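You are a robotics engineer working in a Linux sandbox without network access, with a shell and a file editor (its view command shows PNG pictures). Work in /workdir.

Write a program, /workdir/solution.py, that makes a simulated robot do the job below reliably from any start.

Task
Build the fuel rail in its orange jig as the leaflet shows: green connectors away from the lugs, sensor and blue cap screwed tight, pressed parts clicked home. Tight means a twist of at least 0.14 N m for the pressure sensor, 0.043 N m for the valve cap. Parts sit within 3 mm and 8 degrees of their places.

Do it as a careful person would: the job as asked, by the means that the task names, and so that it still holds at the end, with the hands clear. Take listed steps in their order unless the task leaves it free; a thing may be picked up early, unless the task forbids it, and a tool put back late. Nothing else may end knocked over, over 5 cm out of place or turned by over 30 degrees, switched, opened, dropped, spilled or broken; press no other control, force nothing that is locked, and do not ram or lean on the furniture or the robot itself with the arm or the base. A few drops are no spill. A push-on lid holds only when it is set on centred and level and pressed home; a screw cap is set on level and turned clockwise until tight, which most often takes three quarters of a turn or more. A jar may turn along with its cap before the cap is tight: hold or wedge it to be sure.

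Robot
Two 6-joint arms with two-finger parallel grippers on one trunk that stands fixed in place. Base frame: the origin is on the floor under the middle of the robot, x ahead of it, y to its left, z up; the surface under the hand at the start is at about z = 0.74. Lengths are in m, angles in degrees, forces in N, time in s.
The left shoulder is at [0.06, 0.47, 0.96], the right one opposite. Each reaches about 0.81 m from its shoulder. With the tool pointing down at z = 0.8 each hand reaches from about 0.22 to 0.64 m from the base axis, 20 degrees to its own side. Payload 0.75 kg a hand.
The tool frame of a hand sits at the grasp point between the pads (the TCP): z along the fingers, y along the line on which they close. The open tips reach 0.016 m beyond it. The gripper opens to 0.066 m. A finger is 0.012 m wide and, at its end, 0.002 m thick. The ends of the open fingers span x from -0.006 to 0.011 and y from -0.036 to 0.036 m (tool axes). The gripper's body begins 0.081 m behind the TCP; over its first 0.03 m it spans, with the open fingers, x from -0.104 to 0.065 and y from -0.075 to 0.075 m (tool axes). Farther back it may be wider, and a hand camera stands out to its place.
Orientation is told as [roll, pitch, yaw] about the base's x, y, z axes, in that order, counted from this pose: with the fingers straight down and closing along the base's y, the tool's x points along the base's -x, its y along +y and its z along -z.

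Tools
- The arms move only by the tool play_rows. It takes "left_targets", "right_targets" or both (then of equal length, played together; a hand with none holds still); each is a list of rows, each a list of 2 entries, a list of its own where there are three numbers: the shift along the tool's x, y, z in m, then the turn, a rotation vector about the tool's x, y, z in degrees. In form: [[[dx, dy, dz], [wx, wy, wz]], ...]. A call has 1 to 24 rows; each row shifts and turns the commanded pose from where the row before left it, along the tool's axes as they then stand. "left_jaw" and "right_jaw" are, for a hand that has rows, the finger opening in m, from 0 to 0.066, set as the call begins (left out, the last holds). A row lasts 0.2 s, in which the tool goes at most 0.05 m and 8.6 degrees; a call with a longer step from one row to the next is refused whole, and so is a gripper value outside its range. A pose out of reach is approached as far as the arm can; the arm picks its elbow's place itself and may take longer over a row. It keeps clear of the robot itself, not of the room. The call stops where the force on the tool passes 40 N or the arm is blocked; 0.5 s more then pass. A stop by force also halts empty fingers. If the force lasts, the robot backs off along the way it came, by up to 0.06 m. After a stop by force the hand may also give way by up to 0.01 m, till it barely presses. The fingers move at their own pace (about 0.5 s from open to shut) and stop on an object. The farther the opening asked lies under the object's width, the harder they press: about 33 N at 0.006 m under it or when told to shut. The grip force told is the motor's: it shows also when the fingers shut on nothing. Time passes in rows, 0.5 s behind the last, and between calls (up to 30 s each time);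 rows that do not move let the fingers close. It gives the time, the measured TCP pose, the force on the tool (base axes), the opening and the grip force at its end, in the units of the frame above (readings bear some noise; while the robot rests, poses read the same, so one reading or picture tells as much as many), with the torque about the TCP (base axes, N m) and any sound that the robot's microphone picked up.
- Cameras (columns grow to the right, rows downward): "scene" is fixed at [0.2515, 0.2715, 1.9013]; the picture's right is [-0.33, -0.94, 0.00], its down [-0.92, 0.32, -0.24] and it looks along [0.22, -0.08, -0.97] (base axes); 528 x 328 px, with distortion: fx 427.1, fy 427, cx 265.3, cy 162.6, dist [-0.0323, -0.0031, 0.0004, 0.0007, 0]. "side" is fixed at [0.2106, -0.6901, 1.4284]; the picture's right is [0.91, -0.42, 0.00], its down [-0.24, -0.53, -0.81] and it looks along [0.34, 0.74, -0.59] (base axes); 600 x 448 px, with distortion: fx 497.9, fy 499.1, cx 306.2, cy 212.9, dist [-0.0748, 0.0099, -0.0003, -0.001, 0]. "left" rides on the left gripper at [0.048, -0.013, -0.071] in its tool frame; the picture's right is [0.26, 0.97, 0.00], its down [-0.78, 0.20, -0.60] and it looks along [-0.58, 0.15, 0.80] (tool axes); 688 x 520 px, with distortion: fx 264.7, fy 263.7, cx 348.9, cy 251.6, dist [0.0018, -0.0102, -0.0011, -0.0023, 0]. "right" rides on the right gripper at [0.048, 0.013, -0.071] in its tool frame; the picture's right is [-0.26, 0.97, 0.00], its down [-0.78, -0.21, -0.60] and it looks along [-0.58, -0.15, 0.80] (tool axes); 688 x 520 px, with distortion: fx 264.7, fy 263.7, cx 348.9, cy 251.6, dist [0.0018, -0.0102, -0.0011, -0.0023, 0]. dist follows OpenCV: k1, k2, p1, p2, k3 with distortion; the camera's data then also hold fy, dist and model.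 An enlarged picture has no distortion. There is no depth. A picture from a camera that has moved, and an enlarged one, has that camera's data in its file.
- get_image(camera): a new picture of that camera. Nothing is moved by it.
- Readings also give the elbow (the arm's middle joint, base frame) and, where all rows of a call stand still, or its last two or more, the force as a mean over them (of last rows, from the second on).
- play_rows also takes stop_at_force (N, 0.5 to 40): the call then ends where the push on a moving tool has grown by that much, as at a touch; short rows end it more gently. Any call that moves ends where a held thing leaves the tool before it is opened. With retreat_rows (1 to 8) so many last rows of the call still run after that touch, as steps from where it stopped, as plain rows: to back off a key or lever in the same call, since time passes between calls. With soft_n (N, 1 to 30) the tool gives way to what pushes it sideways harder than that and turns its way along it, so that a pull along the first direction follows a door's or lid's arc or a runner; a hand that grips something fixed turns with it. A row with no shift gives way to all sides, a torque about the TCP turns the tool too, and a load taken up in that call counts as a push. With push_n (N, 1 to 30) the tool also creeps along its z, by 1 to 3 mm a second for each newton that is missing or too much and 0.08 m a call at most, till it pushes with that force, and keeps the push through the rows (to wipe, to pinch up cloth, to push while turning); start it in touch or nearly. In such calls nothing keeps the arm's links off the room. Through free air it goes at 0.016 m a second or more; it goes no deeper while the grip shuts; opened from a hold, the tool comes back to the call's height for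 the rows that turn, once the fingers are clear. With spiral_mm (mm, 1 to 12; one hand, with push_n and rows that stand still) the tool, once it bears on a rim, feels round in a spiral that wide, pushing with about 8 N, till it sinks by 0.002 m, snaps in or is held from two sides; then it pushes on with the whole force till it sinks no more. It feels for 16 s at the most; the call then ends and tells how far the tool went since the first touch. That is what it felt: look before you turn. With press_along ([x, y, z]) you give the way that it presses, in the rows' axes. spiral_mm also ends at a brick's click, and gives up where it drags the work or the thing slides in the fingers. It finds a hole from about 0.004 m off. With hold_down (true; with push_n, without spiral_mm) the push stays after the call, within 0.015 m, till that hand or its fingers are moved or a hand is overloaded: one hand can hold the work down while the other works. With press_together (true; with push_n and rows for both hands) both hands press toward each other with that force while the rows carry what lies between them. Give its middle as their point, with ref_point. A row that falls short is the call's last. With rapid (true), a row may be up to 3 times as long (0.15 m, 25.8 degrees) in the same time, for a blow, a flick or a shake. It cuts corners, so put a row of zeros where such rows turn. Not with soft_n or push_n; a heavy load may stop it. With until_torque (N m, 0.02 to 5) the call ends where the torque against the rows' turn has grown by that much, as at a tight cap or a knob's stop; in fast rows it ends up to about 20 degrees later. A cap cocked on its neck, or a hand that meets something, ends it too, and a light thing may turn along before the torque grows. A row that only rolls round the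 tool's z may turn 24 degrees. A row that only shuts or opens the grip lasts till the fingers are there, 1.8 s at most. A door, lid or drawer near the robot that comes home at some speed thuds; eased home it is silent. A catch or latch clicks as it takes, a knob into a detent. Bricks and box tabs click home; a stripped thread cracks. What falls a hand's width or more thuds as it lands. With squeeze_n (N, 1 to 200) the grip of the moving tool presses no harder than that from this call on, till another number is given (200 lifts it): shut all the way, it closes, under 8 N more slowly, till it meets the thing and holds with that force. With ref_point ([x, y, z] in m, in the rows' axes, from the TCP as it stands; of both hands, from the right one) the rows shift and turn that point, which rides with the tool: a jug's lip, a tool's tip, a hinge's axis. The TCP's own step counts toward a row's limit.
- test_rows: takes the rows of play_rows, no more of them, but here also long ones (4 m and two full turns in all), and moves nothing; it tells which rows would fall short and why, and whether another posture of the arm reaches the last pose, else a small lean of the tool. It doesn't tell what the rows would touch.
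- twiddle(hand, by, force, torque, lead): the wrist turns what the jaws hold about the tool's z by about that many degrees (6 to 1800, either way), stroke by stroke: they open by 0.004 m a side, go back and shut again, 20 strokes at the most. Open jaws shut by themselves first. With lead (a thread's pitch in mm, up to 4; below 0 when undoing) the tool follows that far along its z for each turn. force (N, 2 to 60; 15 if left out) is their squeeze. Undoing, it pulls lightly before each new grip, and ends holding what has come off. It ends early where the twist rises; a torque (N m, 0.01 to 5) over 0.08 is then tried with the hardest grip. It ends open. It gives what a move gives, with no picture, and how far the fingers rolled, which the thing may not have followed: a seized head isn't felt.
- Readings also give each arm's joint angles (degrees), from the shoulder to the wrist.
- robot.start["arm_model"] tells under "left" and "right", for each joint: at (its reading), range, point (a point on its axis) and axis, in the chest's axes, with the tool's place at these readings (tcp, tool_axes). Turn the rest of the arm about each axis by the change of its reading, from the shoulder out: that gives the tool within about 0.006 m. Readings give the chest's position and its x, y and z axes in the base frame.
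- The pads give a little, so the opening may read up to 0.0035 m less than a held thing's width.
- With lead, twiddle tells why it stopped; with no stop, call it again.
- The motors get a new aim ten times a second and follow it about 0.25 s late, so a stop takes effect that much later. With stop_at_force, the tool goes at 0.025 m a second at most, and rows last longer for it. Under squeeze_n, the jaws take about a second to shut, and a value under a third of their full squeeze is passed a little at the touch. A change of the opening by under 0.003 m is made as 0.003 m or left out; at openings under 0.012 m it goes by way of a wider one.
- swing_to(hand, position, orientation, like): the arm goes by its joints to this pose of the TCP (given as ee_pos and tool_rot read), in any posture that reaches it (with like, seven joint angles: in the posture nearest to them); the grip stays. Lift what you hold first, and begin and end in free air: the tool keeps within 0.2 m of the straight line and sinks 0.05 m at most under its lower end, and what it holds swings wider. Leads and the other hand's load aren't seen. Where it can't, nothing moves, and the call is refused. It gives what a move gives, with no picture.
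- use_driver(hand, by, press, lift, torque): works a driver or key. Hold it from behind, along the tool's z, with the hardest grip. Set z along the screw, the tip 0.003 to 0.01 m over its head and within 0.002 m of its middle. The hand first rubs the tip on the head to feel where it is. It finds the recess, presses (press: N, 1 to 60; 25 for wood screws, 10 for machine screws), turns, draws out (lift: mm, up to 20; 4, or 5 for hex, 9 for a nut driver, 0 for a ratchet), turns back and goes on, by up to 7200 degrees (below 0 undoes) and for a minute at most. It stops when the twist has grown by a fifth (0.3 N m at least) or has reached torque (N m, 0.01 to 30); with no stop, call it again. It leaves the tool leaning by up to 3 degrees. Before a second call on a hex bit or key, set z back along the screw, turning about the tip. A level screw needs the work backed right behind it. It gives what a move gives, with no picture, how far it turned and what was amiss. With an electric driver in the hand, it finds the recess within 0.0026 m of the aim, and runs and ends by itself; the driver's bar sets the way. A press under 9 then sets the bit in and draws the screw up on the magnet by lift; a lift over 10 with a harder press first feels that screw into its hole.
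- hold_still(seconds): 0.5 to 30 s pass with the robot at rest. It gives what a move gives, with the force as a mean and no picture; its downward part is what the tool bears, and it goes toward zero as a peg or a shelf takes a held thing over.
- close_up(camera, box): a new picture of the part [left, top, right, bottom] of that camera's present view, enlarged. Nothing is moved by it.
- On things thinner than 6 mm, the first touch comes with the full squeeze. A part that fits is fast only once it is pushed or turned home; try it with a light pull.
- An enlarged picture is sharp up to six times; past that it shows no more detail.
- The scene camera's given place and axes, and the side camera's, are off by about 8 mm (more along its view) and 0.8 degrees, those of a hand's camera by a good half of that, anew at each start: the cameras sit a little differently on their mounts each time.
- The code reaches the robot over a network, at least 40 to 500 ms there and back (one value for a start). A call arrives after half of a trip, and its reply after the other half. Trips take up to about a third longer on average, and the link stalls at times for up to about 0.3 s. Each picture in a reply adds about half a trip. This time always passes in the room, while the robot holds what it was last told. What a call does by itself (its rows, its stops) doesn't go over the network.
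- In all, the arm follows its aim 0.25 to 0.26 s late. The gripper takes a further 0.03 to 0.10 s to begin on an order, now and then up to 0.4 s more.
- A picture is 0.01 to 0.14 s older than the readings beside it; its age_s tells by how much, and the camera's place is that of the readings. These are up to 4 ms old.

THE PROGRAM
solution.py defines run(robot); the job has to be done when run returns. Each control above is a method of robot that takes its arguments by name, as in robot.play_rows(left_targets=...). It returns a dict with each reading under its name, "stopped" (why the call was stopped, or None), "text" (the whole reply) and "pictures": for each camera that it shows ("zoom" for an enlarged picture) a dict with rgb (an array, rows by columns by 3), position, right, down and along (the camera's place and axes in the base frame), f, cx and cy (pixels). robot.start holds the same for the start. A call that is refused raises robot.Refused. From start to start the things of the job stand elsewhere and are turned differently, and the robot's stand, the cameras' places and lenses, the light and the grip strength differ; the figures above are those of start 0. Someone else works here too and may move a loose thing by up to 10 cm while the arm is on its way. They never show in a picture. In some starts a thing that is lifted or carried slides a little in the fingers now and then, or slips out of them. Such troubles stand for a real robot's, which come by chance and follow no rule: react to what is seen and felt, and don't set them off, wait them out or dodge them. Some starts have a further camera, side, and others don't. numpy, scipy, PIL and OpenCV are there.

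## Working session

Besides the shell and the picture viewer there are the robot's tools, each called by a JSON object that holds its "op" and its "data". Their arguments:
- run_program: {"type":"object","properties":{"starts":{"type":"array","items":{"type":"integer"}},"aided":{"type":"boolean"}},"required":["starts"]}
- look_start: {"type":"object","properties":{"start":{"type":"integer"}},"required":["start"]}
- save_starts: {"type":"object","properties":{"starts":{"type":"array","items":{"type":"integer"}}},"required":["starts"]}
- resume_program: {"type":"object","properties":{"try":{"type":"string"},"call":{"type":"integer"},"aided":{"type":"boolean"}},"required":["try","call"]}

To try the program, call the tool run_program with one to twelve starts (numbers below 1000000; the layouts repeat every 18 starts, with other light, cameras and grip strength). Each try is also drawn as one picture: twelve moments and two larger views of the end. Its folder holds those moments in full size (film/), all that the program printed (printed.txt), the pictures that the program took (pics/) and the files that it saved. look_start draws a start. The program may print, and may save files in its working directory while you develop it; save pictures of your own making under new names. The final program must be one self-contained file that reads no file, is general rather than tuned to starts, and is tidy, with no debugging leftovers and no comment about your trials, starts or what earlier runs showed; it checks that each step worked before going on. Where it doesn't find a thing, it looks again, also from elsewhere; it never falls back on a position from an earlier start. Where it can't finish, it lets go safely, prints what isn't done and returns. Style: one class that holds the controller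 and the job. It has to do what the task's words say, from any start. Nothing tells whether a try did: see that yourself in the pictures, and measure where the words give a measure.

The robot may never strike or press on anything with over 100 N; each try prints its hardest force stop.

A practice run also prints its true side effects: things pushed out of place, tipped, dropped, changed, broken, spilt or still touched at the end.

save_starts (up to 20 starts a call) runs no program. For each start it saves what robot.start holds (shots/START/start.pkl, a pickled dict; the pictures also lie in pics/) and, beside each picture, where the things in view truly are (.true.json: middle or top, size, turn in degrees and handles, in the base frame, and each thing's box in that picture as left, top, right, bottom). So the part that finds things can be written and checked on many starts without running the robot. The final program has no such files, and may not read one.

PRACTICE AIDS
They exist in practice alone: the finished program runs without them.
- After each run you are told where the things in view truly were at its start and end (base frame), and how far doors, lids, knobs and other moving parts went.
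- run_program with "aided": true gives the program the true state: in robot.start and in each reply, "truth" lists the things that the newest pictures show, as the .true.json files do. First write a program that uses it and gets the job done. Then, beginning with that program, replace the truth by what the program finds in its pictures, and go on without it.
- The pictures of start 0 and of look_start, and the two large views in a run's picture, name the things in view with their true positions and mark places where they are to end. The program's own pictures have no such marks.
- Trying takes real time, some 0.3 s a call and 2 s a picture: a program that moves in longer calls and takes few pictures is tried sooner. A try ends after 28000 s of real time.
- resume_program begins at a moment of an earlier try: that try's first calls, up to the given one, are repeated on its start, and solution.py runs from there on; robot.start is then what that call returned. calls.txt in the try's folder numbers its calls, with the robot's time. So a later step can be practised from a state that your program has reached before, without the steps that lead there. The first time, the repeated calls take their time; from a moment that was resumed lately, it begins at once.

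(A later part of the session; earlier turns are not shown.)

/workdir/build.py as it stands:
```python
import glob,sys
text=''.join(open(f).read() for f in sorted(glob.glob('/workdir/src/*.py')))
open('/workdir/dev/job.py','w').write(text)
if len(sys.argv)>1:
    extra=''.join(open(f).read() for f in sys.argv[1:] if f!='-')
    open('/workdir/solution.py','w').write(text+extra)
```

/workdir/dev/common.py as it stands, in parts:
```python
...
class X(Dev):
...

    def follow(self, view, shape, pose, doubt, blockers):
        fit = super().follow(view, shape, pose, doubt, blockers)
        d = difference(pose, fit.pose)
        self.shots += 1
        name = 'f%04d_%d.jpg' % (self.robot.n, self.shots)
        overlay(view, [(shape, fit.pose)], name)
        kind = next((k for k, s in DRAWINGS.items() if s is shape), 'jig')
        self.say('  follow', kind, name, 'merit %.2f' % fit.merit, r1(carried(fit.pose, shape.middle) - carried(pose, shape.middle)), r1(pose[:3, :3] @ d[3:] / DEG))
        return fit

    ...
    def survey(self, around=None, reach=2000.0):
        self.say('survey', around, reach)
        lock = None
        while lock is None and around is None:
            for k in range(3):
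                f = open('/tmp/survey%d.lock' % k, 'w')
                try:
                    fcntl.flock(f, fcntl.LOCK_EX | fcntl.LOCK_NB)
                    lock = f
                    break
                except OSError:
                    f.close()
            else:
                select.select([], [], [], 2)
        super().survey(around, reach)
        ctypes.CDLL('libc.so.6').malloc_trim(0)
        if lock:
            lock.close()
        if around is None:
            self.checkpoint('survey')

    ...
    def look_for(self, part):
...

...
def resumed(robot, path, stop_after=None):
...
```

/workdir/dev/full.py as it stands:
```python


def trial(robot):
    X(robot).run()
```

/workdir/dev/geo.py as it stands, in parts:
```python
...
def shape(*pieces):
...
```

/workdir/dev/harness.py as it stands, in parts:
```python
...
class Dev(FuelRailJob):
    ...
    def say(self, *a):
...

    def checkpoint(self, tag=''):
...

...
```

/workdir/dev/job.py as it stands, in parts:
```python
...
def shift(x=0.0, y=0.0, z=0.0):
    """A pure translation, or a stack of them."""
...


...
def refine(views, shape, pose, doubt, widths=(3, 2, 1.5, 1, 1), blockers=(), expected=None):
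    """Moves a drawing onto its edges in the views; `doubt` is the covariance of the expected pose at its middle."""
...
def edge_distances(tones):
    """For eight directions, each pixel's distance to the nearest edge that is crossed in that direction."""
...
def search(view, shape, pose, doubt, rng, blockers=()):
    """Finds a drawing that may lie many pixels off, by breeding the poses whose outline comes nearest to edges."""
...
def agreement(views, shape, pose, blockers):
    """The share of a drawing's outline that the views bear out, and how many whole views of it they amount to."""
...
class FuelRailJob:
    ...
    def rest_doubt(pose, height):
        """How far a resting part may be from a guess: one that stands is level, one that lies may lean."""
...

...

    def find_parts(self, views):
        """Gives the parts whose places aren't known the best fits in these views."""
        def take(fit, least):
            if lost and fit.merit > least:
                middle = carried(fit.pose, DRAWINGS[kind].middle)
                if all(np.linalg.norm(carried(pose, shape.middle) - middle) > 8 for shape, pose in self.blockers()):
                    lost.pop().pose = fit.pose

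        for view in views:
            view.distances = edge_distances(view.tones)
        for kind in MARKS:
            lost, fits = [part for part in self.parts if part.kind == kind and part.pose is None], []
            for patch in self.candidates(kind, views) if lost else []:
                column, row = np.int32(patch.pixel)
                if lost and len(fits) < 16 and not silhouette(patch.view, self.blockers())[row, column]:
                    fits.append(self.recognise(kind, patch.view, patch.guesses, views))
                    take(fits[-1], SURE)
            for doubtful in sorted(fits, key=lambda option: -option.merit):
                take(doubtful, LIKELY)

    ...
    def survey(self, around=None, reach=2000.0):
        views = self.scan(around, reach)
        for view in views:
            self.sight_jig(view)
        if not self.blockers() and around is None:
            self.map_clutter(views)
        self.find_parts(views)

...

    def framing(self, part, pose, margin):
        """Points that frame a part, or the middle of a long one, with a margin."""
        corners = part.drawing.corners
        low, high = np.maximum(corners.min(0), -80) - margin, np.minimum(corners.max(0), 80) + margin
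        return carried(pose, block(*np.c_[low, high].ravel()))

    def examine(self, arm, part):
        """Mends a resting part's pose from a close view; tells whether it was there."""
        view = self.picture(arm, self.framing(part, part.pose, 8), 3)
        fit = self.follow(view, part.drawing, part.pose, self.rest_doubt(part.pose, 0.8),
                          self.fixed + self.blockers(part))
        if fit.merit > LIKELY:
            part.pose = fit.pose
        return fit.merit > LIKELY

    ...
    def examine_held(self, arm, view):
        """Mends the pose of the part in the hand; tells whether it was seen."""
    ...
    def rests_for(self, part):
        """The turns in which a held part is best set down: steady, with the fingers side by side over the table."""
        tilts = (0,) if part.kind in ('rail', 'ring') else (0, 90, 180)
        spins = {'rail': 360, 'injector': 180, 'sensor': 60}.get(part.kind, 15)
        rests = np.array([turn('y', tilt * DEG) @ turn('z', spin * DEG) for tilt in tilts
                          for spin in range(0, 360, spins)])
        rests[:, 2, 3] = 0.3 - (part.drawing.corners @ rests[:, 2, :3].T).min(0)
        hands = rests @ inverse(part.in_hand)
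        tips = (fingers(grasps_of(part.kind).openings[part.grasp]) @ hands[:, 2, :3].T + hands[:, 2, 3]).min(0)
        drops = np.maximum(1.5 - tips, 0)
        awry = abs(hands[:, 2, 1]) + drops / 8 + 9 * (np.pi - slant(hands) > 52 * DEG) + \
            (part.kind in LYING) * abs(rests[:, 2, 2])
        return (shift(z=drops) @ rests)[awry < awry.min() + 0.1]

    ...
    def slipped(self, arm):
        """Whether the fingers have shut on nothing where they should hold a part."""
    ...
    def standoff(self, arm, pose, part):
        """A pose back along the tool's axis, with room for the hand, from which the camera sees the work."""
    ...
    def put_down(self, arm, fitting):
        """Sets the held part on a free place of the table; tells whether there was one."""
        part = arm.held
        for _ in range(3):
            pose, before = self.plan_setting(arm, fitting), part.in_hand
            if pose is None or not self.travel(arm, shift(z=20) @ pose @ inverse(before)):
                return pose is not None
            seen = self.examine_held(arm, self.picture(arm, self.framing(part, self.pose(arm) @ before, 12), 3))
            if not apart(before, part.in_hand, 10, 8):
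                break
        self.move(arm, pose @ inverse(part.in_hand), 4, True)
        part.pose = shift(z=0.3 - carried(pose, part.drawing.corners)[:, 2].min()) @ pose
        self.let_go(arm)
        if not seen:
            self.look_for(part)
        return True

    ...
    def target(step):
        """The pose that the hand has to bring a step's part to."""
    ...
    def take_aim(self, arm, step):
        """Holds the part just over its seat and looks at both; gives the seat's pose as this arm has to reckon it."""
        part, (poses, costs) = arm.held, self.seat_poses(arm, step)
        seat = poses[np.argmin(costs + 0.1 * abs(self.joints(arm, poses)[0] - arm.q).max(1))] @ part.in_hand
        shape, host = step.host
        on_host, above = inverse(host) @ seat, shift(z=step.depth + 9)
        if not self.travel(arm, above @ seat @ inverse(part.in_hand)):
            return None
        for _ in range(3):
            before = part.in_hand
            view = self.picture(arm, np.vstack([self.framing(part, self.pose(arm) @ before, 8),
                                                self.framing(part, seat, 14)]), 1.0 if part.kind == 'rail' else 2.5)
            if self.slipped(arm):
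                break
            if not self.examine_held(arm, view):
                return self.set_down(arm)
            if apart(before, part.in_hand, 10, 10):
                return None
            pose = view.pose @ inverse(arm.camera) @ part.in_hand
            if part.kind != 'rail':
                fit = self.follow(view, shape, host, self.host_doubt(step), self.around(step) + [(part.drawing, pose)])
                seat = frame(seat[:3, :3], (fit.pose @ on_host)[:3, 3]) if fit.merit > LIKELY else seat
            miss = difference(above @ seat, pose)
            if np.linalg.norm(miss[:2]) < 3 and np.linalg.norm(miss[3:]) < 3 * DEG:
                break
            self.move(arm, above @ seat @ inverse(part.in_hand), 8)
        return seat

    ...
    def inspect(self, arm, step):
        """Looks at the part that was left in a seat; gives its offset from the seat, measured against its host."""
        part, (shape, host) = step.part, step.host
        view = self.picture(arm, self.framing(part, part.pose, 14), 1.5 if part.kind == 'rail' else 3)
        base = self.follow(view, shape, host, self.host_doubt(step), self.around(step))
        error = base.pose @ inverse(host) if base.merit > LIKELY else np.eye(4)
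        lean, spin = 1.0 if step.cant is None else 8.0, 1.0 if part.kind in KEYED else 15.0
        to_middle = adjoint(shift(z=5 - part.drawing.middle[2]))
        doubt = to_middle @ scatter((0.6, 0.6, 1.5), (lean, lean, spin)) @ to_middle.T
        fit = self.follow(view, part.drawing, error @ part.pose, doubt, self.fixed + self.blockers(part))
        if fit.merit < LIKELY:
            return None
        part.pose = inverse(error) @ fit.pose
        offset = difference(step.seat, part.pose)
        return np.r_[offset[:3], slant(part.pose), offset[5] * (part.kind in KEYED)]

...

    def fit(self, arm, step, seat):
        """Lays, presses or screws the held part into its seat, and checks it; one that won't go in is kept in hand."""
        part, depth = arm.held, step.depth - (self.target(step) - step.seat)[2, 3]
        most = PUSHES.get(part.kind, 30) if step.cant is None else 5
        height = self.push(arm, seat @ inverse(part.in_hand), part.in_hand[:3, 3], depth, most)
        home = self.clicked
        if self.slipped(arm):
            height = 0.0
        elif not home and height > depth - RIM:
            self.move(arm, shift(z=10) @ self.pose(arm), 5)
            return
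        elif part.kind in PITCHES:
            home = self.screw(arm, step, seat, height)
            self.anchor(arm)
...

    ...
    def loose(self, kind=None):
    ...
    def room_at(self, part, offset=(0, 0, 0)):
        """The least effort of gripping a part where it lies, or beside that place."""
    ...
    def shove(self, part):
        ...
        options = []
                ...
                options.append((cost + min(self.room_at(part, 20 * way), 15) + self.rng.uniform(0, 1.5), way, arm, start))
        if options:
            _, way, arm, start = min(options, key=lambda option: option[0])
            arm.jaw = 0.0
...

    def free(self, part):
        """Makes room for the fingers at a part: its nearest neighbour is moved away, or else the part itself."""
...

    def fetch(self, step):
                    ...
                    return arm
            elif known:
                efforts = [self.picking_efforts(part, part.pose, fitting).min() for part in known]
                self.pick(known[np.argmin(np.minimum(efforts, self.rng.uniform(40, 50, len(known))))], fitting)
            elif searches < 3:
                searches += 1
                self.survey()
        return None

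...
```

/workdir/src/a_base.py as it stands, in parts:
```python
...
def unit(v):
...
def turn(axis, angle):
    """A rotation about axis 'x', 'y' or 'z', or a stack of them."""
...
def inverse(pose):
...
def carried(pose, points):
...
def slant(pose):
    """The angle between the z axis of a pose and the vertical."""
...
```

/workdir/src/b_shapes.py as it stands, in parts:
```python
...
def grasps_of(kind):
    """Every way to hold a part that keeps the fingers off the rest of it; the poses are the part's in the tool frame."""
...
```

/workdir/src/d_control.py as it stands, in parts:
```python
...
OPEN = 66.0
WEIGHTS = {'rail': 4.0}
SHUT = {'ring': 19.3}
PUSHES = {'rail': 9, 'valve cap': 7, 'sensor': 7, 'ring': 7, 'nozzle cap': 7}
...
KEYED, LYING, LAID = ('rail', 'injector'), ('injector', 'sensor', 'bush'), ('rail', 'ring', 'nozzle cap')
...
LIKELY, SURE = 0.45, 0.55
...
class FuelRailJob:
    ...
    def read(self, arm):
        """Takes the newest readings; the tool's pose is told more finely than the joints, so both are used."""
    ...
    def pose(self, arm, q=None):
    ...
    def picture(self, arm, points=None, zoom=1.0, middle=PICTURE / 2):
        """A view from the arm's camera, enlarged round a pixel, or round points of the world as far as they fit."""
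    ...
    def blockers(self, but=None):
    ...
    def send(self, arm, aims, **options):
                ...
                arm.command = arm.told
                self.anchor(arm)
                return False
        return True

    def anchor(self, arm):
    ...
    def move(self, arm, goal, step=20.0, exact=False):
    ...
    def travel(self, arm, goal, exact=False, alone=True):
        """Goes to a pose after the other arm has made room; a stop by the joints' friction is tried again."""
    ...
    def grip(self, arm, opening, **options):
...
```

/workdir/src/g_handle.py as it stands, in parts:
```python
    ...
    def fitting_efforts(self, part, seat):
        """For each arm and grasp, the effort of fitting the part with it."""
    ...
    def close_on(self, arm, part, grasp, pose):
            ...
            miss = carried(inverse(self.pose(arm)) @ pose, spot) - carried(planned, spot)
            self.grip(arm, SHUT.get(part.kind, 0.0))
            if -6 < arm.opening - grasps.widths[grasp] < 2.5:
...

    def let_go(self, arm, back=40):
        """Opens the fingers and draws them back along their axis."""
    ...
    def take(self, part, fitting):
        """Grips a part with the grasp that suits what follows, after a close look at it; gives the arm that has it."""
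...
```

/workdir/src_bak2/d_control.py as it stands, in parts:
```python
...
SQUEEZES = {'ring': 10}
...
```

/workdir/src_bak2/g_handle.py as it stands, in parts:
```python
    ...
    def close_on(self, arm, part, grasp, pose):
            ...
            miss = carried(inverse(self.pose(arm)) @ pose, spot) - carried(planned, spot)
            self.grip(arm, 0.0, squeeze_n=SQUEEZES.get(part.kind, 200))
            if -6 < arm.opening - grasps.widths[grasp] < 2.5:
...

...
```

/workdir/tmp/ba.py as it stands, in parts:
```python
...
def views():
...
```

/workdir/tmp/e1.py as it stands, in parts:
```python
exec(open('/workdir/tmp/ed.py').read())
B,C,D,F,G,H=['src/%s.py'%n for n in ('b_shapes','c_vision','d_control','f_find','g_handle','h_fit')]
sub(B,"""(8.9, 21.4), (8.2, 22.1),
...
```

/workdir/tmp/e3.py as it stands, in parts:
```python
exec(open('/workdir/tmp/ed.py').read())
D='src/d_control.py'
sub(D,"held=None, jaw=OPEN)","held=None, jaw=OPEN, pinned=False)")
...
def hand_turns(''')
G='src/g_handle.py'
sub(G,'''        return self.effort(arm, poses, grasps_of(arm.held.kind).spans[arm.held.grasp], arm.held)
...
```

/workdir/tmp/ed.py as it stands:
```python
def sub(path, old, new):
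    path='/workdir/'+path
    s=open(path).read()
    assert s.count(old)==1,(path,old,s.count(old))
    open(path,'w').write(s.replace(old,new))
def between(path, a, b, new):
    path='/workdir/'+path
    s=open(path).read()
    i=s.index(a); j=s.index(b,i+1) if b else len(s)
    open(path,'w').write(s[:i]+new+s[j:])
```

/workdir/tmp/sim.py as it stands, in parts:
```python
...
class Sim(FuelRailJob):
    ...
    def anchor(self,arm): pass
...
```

{"op": "resume_program", "data": {"try": "039_start16", "call": 108}}

```text
start 16: the program ran to its end; ended at 309 s after 89 calls; force stops 0; side effects: none; picture: runs/041_start16/film.png
truly, at the start (base frame, m): fuel rail middle [0.608, -0.188, 0.769], turned -88.0 degrees; cushion ring middle [0.669, 0.199, 0.745], turned -151.0 degrees; nozzle cap middle [0.551, 0.028, 0.749], turned -4.0 degrees; cushion ring middle [0.375, 0.163, 0.745], turned 105.0 degrees; nozzle cap middle [0.288, 0.213, 0.749], turned 156.0 degrees; cushion ring middle [0.53, -0.104, 0.745], turned 89.0 degrees; nozzle cap middle [0.433, 0.033, 0.749], turned 139.0 degrees; cushion ring middle [0.437, 0.173, 0.745], turned -125.0 degrees; nozzle cap middle [0.408, -0.033, 0.749], turned 18.0 degrees; fuel injector middle [0.688, 0.107, 0.748], turned -15.0 degrees; fuel injector middle [0.613, 0.154, 0.748], turned 103.0 degrees; fuel injector middle [0.496, -0.23, 0.756], turned -80.0 degrees; fuel injector middle [0.356, -0.143, 0.748], turned -178.0 degrees; pressure sensor middle [0.572, -0.556, 0.752], turned -16.0 degrees; pulse damper middle [0.631, -0.576, 0.756], turned 58.0 degrees; mounting bush middle [0.554, -0.443, 0.749], turned -11.0 degrees
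truly, at the end (base frame, m): fuel rail middle [0.608, -0.188, 0.769], turned -88.0 degrees; cushion ring middle [0.669, 0.199, 0.745], turned -151.0 degrees; nozzle cap middle [0.551, 0.028, 0.749], turned -4.0 degrees; cushion ring middle [0.379, 0.177, 0.745], turned 93.0 degrees; nozzle cap middle [0.288, 0.213, 0.749], turned 156.0 degrees; cushion ring middle [0.53, -0.104, 0.745], turned 89.0 degrees; nozzle cap middle [0.433, 0.033, 0.749], turned 139.0 degrees; cushion ring middle [0.437, 0.173, 0.745], turned -125.0 degrees; nozzle cap middle [0.408, -0.033, 0.749], turned 18.0 degrees; fuel injector middle [0.688, 0.107, 0.748], turned -15.0 degrees; fuel injector middle [0.613, 0.154, 0.748], turned 103.0 degrees; fuel injector middle [0.496, -0.23, 0.756], turned -80.0 degrees; fuel injector middle [0.356, -0.143, 0.748], turned -178.0 degrees; pressure sensor middle [0.572, -0.556, 0.752], turned -16.0 degrees; pulse damper middle [0.631, -0.576, 0.756], turned 58.0 degrees; mounting bush middle [0.554, -0.443, 0.749], turned -11.0 degrees
```

```bash
cd /workdir && cut -c1-200 runs/041_start16/log.txt
```

```text
#108 t=0 cpu=1 take ring [-363.1  -79.8    0. ] tilt 0
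#111 t=178 cpu=1   follow ring f0111_1.jpg merit 0.82 [-0.5 -0.6  0. ] [0.1 0.  0. ]
#114 t=183 cpu=1   close_on left w 21.0 end 0 lean 0 open 20.9 [0.5 0.2] q [45. 38. 95. -6. 50. 30.]
#114 t=183 cpu=1 SHUT 20.5 open 20.9 force 0.0
#115 t=185 cpu=1    lifted open 20.9 force 0.0
#116 t=185 cpu=2   follow ring f0116_2.jpg merit 0.05 [-0.5 -3.2 -3.3] [ 5.4 -0.8  0.1]
#116 t=185 cpu=2   follow ring f0116_3.jpg merit 0.15 [-2.7 -7.2 -8.3] [-22.3   7.7  -1.6]
#116 t=185 cpu=2   follow ring f0116_4.jpg merit 0.06 [0.1 0.  0.1] [-1.4  0.4  0. ]
#116 t=185 cpu=2   follow ring f0116_5.jpg merit 0.11 [-2.8 -7.1 -6.6] [ 1.7  2.  -5.9]
#116 t=185 cpu=2   follow ring f0116_6.jpg merit 0.05 [-0.  -0.2 -0.3] [ 0.2 -0.1 -0.1]
#120 t=193 cpu=2 take ring [-363.4  -81.     0. ] tilt 0
#122 t=194 cpu=3   follow ring f0122_7.jpg merit 0.84 [-4.7  4.4  0.1] [ 0.1  0.  -0. ]
#125 t=199 cpu=3   close_on left w 21.0 end 0 lean 0 open 19.9 [-0.7 -1. ] q [44. 38. 95. -6. 50. 29.]
#125 t=199 cpu=3 SHUT 20 open 19.900000000000002 force 0.3
#126 t=201 cpu=3    lifted open 19.900000000000002 force 0.2
#127 t=201 cpu=3   follow ring f0127_8.jpg merit 0.78 [-0.1 -0.1  0.3] [ 0.9 -0.2  0.1]
#131 t=208 cpu=3 take ring [-369.6  -77.2    0. ] tilt 0
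#133 t=210 cpu=3   follow ring f0133_9.jpg merit 0.82 [-1.4 -0.4  0.1] [ 0.1  0.  -0. ]
#136 t=215 cpu=3   close_on left w 21.0 end 0 lean 0 open 18.2 [-0.4 -1.8] q [44. 38. 96. -6. 49. 29.]
#136 t=215 cpu=3 SHUT 19.5 open 18.2 force 4.3
#137 t=217 cpu=3    lifted open 18.2 force 4.7
#138 t=217 cpu=4   follow ring f0138_10.jpg merit 0.61 [-0.1  1.  -1.5] [ 0.5 -2.2  0.2]
#142 t=224 cpu=4 take ring [-372.1  -76.     0. ] tilt 0
#144 t=226 cpu=4   follow ring f0144_11.jpg merit 0.83 [-0.1 -0.6  0.1] [0.1 0.  0. ]
#147 t=230 cpu=4   close_on left w 21.0 end 0 lean 0 open 18.2 [ 0.1 -0.6] q [44. 38. 96. -6. 50. 28.]
#147 t=230 cpu=4 SHUT 19 open 18.2 force 8.4
#148 t=233 cpu=4    lifted open 17.7 force 6.7
#149 t=233 cpu=4   follow ring f0149_12.jpg merit 0.51 [ 0.1  0.8 -0.5] [ 0.2 -0.3 -0. ]
#153 t=240 cpu=5 take ring [-372.8  -75.9    0. ] tilt 0
#155 t=241 cpu=5   follow ring f0155_13.jpg merit 0.83 [-1.2 -0.4  0.1] [ 0.1  0.  -0. ]
#158 t=247 cpu=5   close_on left w 21.0 end 0 lean 0 open 19.2 [ 1.4 -0.4] q [44. 37. 96. -6. 49. 28.]
#158 t=247 cpu=5 SHUT 18.5 open 19.2 force 1.8
#159 t=249 cpu=5    lifted open 18.1 force 0.0
#160 t=249 cpu=5   follow ring f0160_14.jpg merit 0.10 [ 0.1 -7.2 -6.6] [13.5  0.   0.7]
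#160 t=249 cpu=5   follow ring f0160_15.jpg merit 0.06 [0.1 0.  0. ] [-0.4  0.1  0. ]
#160 t=249 cpu=5   follow ring f0160_16.jpg merit 0.06 [-0.   0.1  0.2] [ 0.3 -0.1 -0.1]
#160 t=249 cpu=6   follow ring f0160_17.jpg merit 0.09 [-0.9 -7.7 -9. ] [ 0.6  0.9 -0. ]
#160 t=249 cpu=6   follow ring f0160_18.jpg merit 0.08 [ 0.1 -6.3 -8.9] [ 3.3 -3.2 -2.5]
#164 t=256 cpu=6 take ring [-375.3  -75.9    0. ] tilt 0
#166 t=258 cpu=6   follow ring f0166_19.jpg merit 0.82 [0.5 1.  0.1] [0.1 0.  0. ]
   #169 play_rows: stopped in row 1 (left hand): the held thing left the tool; the commanded pose is now the measured one
#169 t=263 cpu=6   close_on left w 21.0 end 0 lean 0 open 18.6 [-0.6 -1.6] q [44. 38. 96. -6. 50. 28.]
#169 t=263 cpu=6 SHUT 18 open 18.599999999999998 force 2.0
#170 t=266 cpu=6    lifted open 18.1 force 0.1
#171 t=266 cpu=7   follow ring f0171_20.jpg merit 0.04 [ 0.   0.1 -0. ] [ 1.5 -0.3 -0. ]
#171 t=266 cpu=7   follow ring f0171_21.jpg merit 0.16 [ -2.   -8.6 -10.7] [-20.8   6.   -0.3]
#171 t=266 cpu=7   follow ring f0171_22.jpg merit 0.06 [ 0.  -0.1 -0.1] [-0.3  0.2  0.1]
#171 t=266 cpu=7   follow ring f0171_23.jpg merit 0.03 [-0.9 -5.6 -6.6] [-26.7   5.9   3.7]
#171 t=266 cpu=7   follow ring f0171_24.jpg merit 0.08 [-0.6 -6.5 -6. ] [-0.8  0.5 -0.3]
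#175 t=273 cpu=7 take ring [-375.7  -74.6    0. ] tilt 0
#177 t=275 cpu=8   follow ring f0177_25.jpg merit 0.83 [-1.6 -1.9  0.1] [0.1 0.  0. ]
#180 t=284 cpu=8   close_on left w 21.0 end 0 lean 0 open 19.9 [-1.  -0.5] q [44. 37. 97. -6. 49. 28.]
#180 t=284 cpu=8 SHUT 19.5 open 19.900000000000002 force 0.5
#181 t=286 cpu=8    lifted open 19.900000000000002 force 1.6
#182 t=286 cpu=8   follow ring f0182_26.jpg merit 0.79 [-0.2 -0.4  0.3] [0.6 0.1 0.1]
#186 t=293 cpu=8 take ring [-377.   -76.4    0. ] tilt 0
#188 t=295 cpu=8   follow ring f0188_27.jpg merit 0.83 [-0.8 -0.3  0.1] [ 0.1  0.  -0. ]
#191 t=300 cpu=8   close_on left w 21.0 end 0 lean 0 open 19.4 [ 0.6 -1. ] q [44. 37. 97. -6. 49. 28.]
#191 t=300 cpu=8 SHUT 19 open 19.400000000000002 force 0.9
#192 t=302 cpu=8    lifted open 19.2 force 1.3
#193 t=302 cpu=8   follow ring f0193_28.jpg merit 0.76 [-0.2  0.  -0.6] [ 0.3 -0.6 -0.1]
```

```bash
cd /workdir && python3 - <<'EOF'
exec(open('/workdir/tmp/ed.py').read())
sub('src/d_control.py',"SHUT = {'ring': 19.3}","SQUEEZES = {'ring': 2}")
sub('src/g_handle.py',"self.grip(arm, SHUT.get(part.kind, 0.0))","self.grip(arm, 0.0, squeeze_n=SQUEEZES.get(part.kind, 200))")
EOF
cat > dev/exp40.py <<'EOF'


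def trial(robot):
    job = resumed(robot, '/workdir/runs/039_start16/state0108.pkl')
    step = job.steps[11]
    part = min([p for p in job.parts if p.kind == 'ring'], key=lambda p: job.room_at(p))
    for k, shut in enumerate((1, 1.5, 2, 3, 1, 1.5, 2, 3, 1, 1.5, 2, 3)):
        SQUEEZES['ring'] = shut
        arm = job.take(part, job.fitting_efforts(part, step.seat))
        if not arm:
            continue
        job.say('SHUT', shut, 'open', arm.opening, 'force', job.reading[arm.name + '_finger_force'])
        here = job.pose(arm)
        job.move(arm, shift(z=40) @ here, 8)
        job.say('   lifted open', arm.opening, 'force', job.reading[arm.name + '_finger_force'])
        job.travel(arm, shift(200, 0, 140) @ here)
        job.travel(arm, shift(z=40) @ here)
        job.say('   travelled open', arm.opening, 'force', job.reading[arm.name + '_finger_force'])
        seen = job.examine_held(arm, job.picture(arm, job.framing(part, job.pose(arm) @ part.in_hand, 12), 3))
        job.move(arm, here, 4, True)
        part.pose = here @ part.in_hand
        part.pose = shift(*part.pose[:2, 3], 0)
        job.let_go(arm)
EOF
python3 build.py dev/harness.py dev/common.py dev/exp40.py && echo built
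```

```text
built
```

{"op": "resume_program", "data": {"try": "039_start16", "call": 108}}

```text
start 16: the program ran to its end; ended at 430 s after 157 calls; force stops 0; side effects: none; picture: runs/042_start16/film.png
truly, at the start (base frame, m): fuel rail middle [0.608, -0.188, 0.769], turned -88.0 degrees; cushion ring middle [0.669, 0.199, 0.745], turned -151.0 degrees; nozzle cap middle [0.551, 0.028, 0.749], turned -4.0 degrees; cushion ring middle [0.375, 0.163, 0.745], turned 105.0 degrees; nozzle cap middle [0.288, 0.213, 0.749], turned 156.0 degrees; cushion ring middle [0.53, -0.104, 0.745], turned 89.0 degrees; nozzle cap middle [0.433, 0.033, 0.749], turned 139.0 degrees; cushion ring middle [0.437, 0.173, 0.745], turned -125.0 degrees; nozzle cap middle [0.408, -0.033, 0.749], turned 18.0 degrees; fuel injector middle [0.688, 0.107, 0.748], turned -15.0 degrees; fuel injector middle [0.613, 0.154, 0.748], turned 103.0 degrees; fuel injector middle [0.496, -0.23, 0.756], turned -80.0 degrees; fuel injector middle [0.356, -0.143, 0.748], turned -178.0 degrees; pressure sensor middle [0.572, -0.556, 0.752], turned -16.0 degrees; pulse damper middle [0.631, -0.576, 0.756], turned 58.0 degrees; mounting bush middle [0.554, -0.443, 0.749], turned -11.0 degrees
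truly, at the end (base frame, m): fuel rail middle [0.608, -0.188, 0.769], turned -88.0 degrees; cushion ring middle [0.669, 0.199, 0.745], turned -151.0 degrees; nozzle cap middle [0.551, 0.028, 0.749], turned -4.0 degrees; cushion ring middle [0.376, 0.168, 0.745], turned 93.0 degrees; nozzle cap middle [0.288, 0.213, 0.749], turned 156.0 degrees; cushion ring middle [0.53, -0.104, 0.745], turned 89.0 degrees; nozzle cap middle [0.433, 0.033, 0.749], turned 139.0 degrees; cushion ring middle [0.437, 0.173, 0.745], turned -125.0 degrees; nozzle cap middle [0.408, -0.033, 0.749], turned 18.0 degrees; fuel injector middle [0.688, 0.107, 0.748], turned -15.0 degrees; fuel injector middle [0.613, 0.154, 0.748], turned 103.0 degrees; fuel injector middle [0.496, -0.23, 0.756], turned -80.0 degrees; fuel injector middle [0.356, -0.143, 0.748], turned -178.0 degrees; pressure sensor middle [0.572, -0.556, 0.752], turned -16.0 degrees; pulse damper middle [0.631, -0.576, 0.756], turned 58.0 degrees; mounting bush middle [0.554, -0.443, 0.749], turned -11.0 degrees
```

```bash
cd /workdir && cut -c1-200 runs/042_start16/log.txt | grep -v "take ring\|close_on" | awk '/SHUT/{printf "\n"} {$1="";$2="";$3=""; printf "%s |", $0}' | sed 's/follow ring f[0-9_]*.jpg//g' | cut -c1-330
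```

```text
    merit 0.83 [-0.6 -0.6 0.1] [0.1 0. 0. ] |
   SHUT 1 open 20.1 force 0.9 |   lifted open 20.299999999999997 force 0.9 |   travelled open 20.299999999999997 force 0.8 |    merit 0.77 [-0.2 0.1 -0.3] [ 0.3 -0.3 -0.1] |    merit 0.83 [-1.6 -1.4 0. ] [ 0.1 0. -0. ] |
   SHUT 1.5 open 19.2 force 2.8 |   lifted open 19.2 force 3.3 |   travelled open 19.2 force 3.4 |    merit 0.66 [-0.1 0.6 -0.9] [ 0.2 -0.5 0. ] |    merit 0.82 [ 0.1 -0.5 0.1] [0.1 0. 0. ] |
   SHUT 2 open 18.4 force 4.0 |   lifted open 18.4 force 4.0 |   travelled open 18.4 force 4.0 |    merit 0.64 [-0. 0.7 -0.9] [ 0.3 -0.9 -0. ] |    merit 0.82 [ 0.3 -0.6 0.1] [0.1 0. 0. ] |
   SHUT 3 open 19.2 force 2.7 |   lifted open 19.2 force 2.3 |   travelled open 19.2 force 2.4 |    merit 0.73 [0. 0.8 0. ] [ 0.7 -0.7 -0.1] |    merit 0.83 [-0.5 1.3 0.1] [0.1 0. 0. ] |
   SHUT 1 open 18.8 force 2.7 |   lifted open 18.8 force 3.2 |   travelled open 18.8 force 2.7 |    merit 0.72 [-0.2 0.1 -0.4] [ 0.4 -0.5 -0.2] |    merit 0.84 [-0.1 -0.6 0.1] [0.1 0. 0. ] |
   SHUT 1.5 open 19.599999999999998 force 1.6 |   lifted open 19.599999999999998 force 0.6 |   travelled open 19.599999999999998 force 1.5 |    merit 0.76 [-0.2 -0. -0.1] [ 0.6 -0.4 -0.1] |    merit 0.81 [0.4 2.5 0.1] [0.1 0. 0. ] |
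   SHUT 2 open 18.1 force 4.5 |   lifted open 18.4 force 4.2 |   travelled open 18.4 force 3.8 |    merit 0.62 [ 0. 1.5 -1.5] [ 0.2 -0.9 -0.2] |    merit 0.83 [ 0.2 -0.5 0.1] [0.1 0. 0. ] |
   SHUT 3 open 18.2 force 5.4 |   lifted open 18.2 force 5.3 |   travelled open 18.2 force 4.6 |    merit 0.57 [-0.1 0.6 -1.1] [ 0.3 -0.5 0.1] |    merit 0.83 [-0.5 -1.1 0.1] [0.1 0. 0. ] |
   SHUT 1 open 19.8 force 2.0 |   lifted open 19.8 force 1.8 |   travelled open 19.8 force 1.7 |    merit 0.79 [-0.1 0. -0.5] [ 0.1 -0.5 -0.1] |    merit 0.82 [0.7 0.2 0.1] [0.1 0. 0. ] |
   SHUT 1.5 open 19.400000000000002 force 1.7 |   lifted open 19.400000000000002 force 1.6 |   travelled open 19.400000000000002 force 0.7 |    merit 0.76 [-0.1 0.2 -0.4] [ 0.6 -0.6 0.1] |    merit 0.83 [-0.4 0.8 0.1] [0.1 0. 0. ] |
   SHUT 2 open 19.0 force 2.0 |   lifted open 19.0 force 2.2 |   travelled open 19.0 force 2.4 |    merit 0.73 [-0.1 0.4 -0.5] [ 0.6 -0.7 0.1] |    merit 0.83 [-0.2 -1.3 0.1] [0.1 0. 0. ] |
   SHUT 3 open 17.5 force 4.4 |   lifted open 18.2 force 4.2 |   travelled open 18.2 force 4.9 |    merit 0.60 [-0.4 -0.2 -1.4] [ 0.3 -0.8 0.1] |
```

```bash
cd /workdir && cat > tmp/e2.py <<'EOF'
exec(open('/workdir/tmp/ed.py').read())
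B,C,D,F,G,H=['src/%s.py'%n for n in ('b_shapes','c_vision','d_control','f_find','g_handle','h_fit')]
sub(D,"SQUEEZES = {'ring': 2}","SQUEEZES = {'ring': 1.5}")
between(F,"    def follow(self","    def framing(",'''    def follow(self, view, shape, poses, doubt, blockers):
        """The fit of a drawing that is expected near one of some poses; if it isn't there, the search is widened."""
        view.distances, poses, best = edge_distances(view.tones), np.reshape(poses, (-1, 4, 4)), Record(merit=-1.0)
        scale = view.focal / np.linalg.norm(carried(poses[0], shape.middle) - view.pose[:3, 3])
        for spread, pose in product((0, 2, 12), poses):
            start = search(view, shape, pose, doubt * spread, self.rng, blockers) if spread else pose
            fit = refine([view], shape, start, doubt * max(spread / 2, 1), (0.8 * scale, 0.5 * scale, 3, 2, 1.5, 1.5),
                         blockers, pose)
            fit.merit = agreement([view], shape, fit.pose, blockers)[0] - 0.003 * spread
            best = max(best, fit, key=lambda option: option.merit)
            if best.merit > 0.62:
                break
        return best

''')
sub(F,"""        fit = self.follow(view, part.drawing, part.pose, self.rest_doubt(part.pose, 0.8),
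                          self.fixed + self.blockers(part))""","""        poses = [part.pose] + [step.seat for step in self.steps if step.part is part]
        fit = self.follow(view, part.drawing, poses, self.rest_doubt(part.pose, 0.8), self.fixed + self.blockers(part))""")
sub(F,'''    def find_parts(self, views):
        """Gives the parts whose places aren't known the best fits in these views."""''','''    def find_parts(self, views, enough):
        """Gives the parts whose places aren't known the best fits in these views, if they have enough merit."""''')
sub(F,"take(doubtful, LIKELY)","take(doubtful, enough)")
sub(F,"self.find_parts(views)","self.find_parts(views, LIKELY if around is None else SURE)")
sub(G,"tilts = (0,) if part.kind in ('rail', 'ring') else (0, 90, 180)","tilts = {'rail': (0,), 'ring': (0, 45, 135)}.get(part.kind, (0, 90, 180))")
sub(G,"(part.kind in LYING) * abs(rests[:, 2, 2])","(part.kind in LYING) * abs(rests[:, 2, 2]) - (part.kind == 'ring') * rests[:, 2, 2]")
sub(G,"""        if not seen:
            self.look_for(part)""","""        if not seen or abs(np.sin(2 * slant(pose))) > 0.5:
            self.look_for(part)""")
sub(H,"""        on_host, above = inverse(host) @ seat, shift(z=step.depth + 9)
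        if not self.travel(arm, above @ seat @ inverse(part.in_hand)):
            return None""","""        on_host, above = inverse(host) @ seat, shift(y=2.0 * (part.kind == 'bush'), z=step.depth + 9)
        if not self.travel(arm, above @ seat @ inverse(part.in_hand)):
            over_seat = np.linalg.norm((self.pose(arm) @ part.in_hand - seat)[:2, 3]) < 20
            return seat if self.slipped(arm) and over_seat else None""")
sub(H,"""        fit = self.follow(view, part.drawing, error @ part.pose, doubt, self.fixed + self.blockers(part))""",
"""        poses = error @ np.array([part.pose, step.seat, self.target(step)])
        fit = self.follow(view, part.drawing, poses, doubt, self.fixed + self.blockers(part))""")
sub(H,"""    def fit(self, arm, step, seat):""",'''    def stand_up(self, arm, step):
        """Opens the fingers at a part that stands aslant in its hole, and nudges its head over its foot."""
        lean, width = step.cant[:3, 2] * (1, 1, 0), arm.opening
        self.grip(arm, grasps_of(step.kind).openings[arm.held.grasp])
        self.move(arm, shift(*-13 * lean - (arm.opening - width) / 2 * unit(lean)) @ self.pose(arm), 2)

    def fit(self, arm, step, seat):''')
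sub(H,"""            self.anchor(arm)
        spun = turn(""","""            self.anchor(arm)
        elif step.cant is not None and not home:
            self.stand_up(arm, step)
        spun = turn(""")
between(H,"        if options:\n            _, way, arm, start","    def free(",'''        if not options:
            return
        (_, way, arm, start), before = min(options, key=lambda option: option[0]), part.pose
        arm.jaw = OPEN
        self.travel(arm, self.standoff(arm, start, part))
        if self.examine(arm, part):
            start, arm.jaw = shift(*(part.pose - before)[:2, 3]) @ start, 0.0
            if self.travel(arm, shift(z=30) @ start) and self.move(arm, start, 6, True):
                self.move(arm, shift(*30 * way) @ start, 3)
                self.move(arm, shift(z=40) @ self.pose(arm), 12)
                part.pose = shift(*22 * way) @ part.pose
            self.grip(arm, OPEN)
        self.look_for(part)

''')
sub(H,"""            elif known:
                efforts""","""            elif len(known) < len(self.loose(step.kind)) and searches < (1 if known else 3):
                searches += 1
                self.survey()
            elif known:
                efforts""")
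sub(H,"""            elif searches < 3:
                searches += 1
                self.survey()
""","")
sub('dev/common.py',"""        fit = super().follow(view, shape, pose, doubt, blockers)
""","""        fit = super().follow(view, shape, pose, doubt, blockers)
        pose = np.reshape(pose, (-1, 4, 4))[0]
""")
sub('dev/common.py',"""        if around is None:
            self.checkpoint('survey')""","""        if around is None and not self.steps[0].done:
            self.checkpoint('survey')""")
EOF
python3 tmp/e2.py && grep -n "^def shift" -A8 src/a_base.py && grep -n "find_parts" tmp/*.py dev/*.py | head; python3 build.py dev/harness.py dev/common.py dev/full.py && (timeout 500 python3 tmp/sim.py 9 & timeout 500 python3 tmp/sim.py 5; wait) | tail -20
```

```text
27:def shift(x=0.0, y=0.0, z=0.0):
28-    """A pure translation, or a stack of them."""
29-    offset = np.stack(np.broadcast_arrays(x, y, z), -1)
30-    pose = np.broadcast_to(np.eye(4), offset.shape[:-1] + (4, 4)).copy()
31-    pose[..., :3, 3] = offset
32-    return pose
33-
34-
35-def turn(axis, angle):
tmp/bench.py:28:    job.find_parts(views)
tmp/d5.py:11:        job.find_parts(views); ps_=[p for p in ps_ if not any(q.kind==kind and q.pose is not None and np.linalg.norm((p.pose-q.pose)[:3,3])<4 for q in job.parts)]
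tmp/e2.py:22:sub(F,'''    def find_parts(self, views):
tmp/e2.py:23:        """Gives the parts whose places aren't known the best fits in these views."""''','''    def find_parts(self, views, enough):
tmp/e2.py:26:sub(F,"self.find_parts(views)","self.find_parts(views, LIKELY if around is None else SURE)")
dev/job.py:1380:    def find_parts(self, views):
dev/job.py:1431:        self.find_parts(views)
9 FAIL at rail [0. 0.] 6s grips 0 rail 0 asides 1 [] 
5 FAIL at rail [0. 0.] 12s grips 0 rail 0 asides 1 ['shove ring'] 
```

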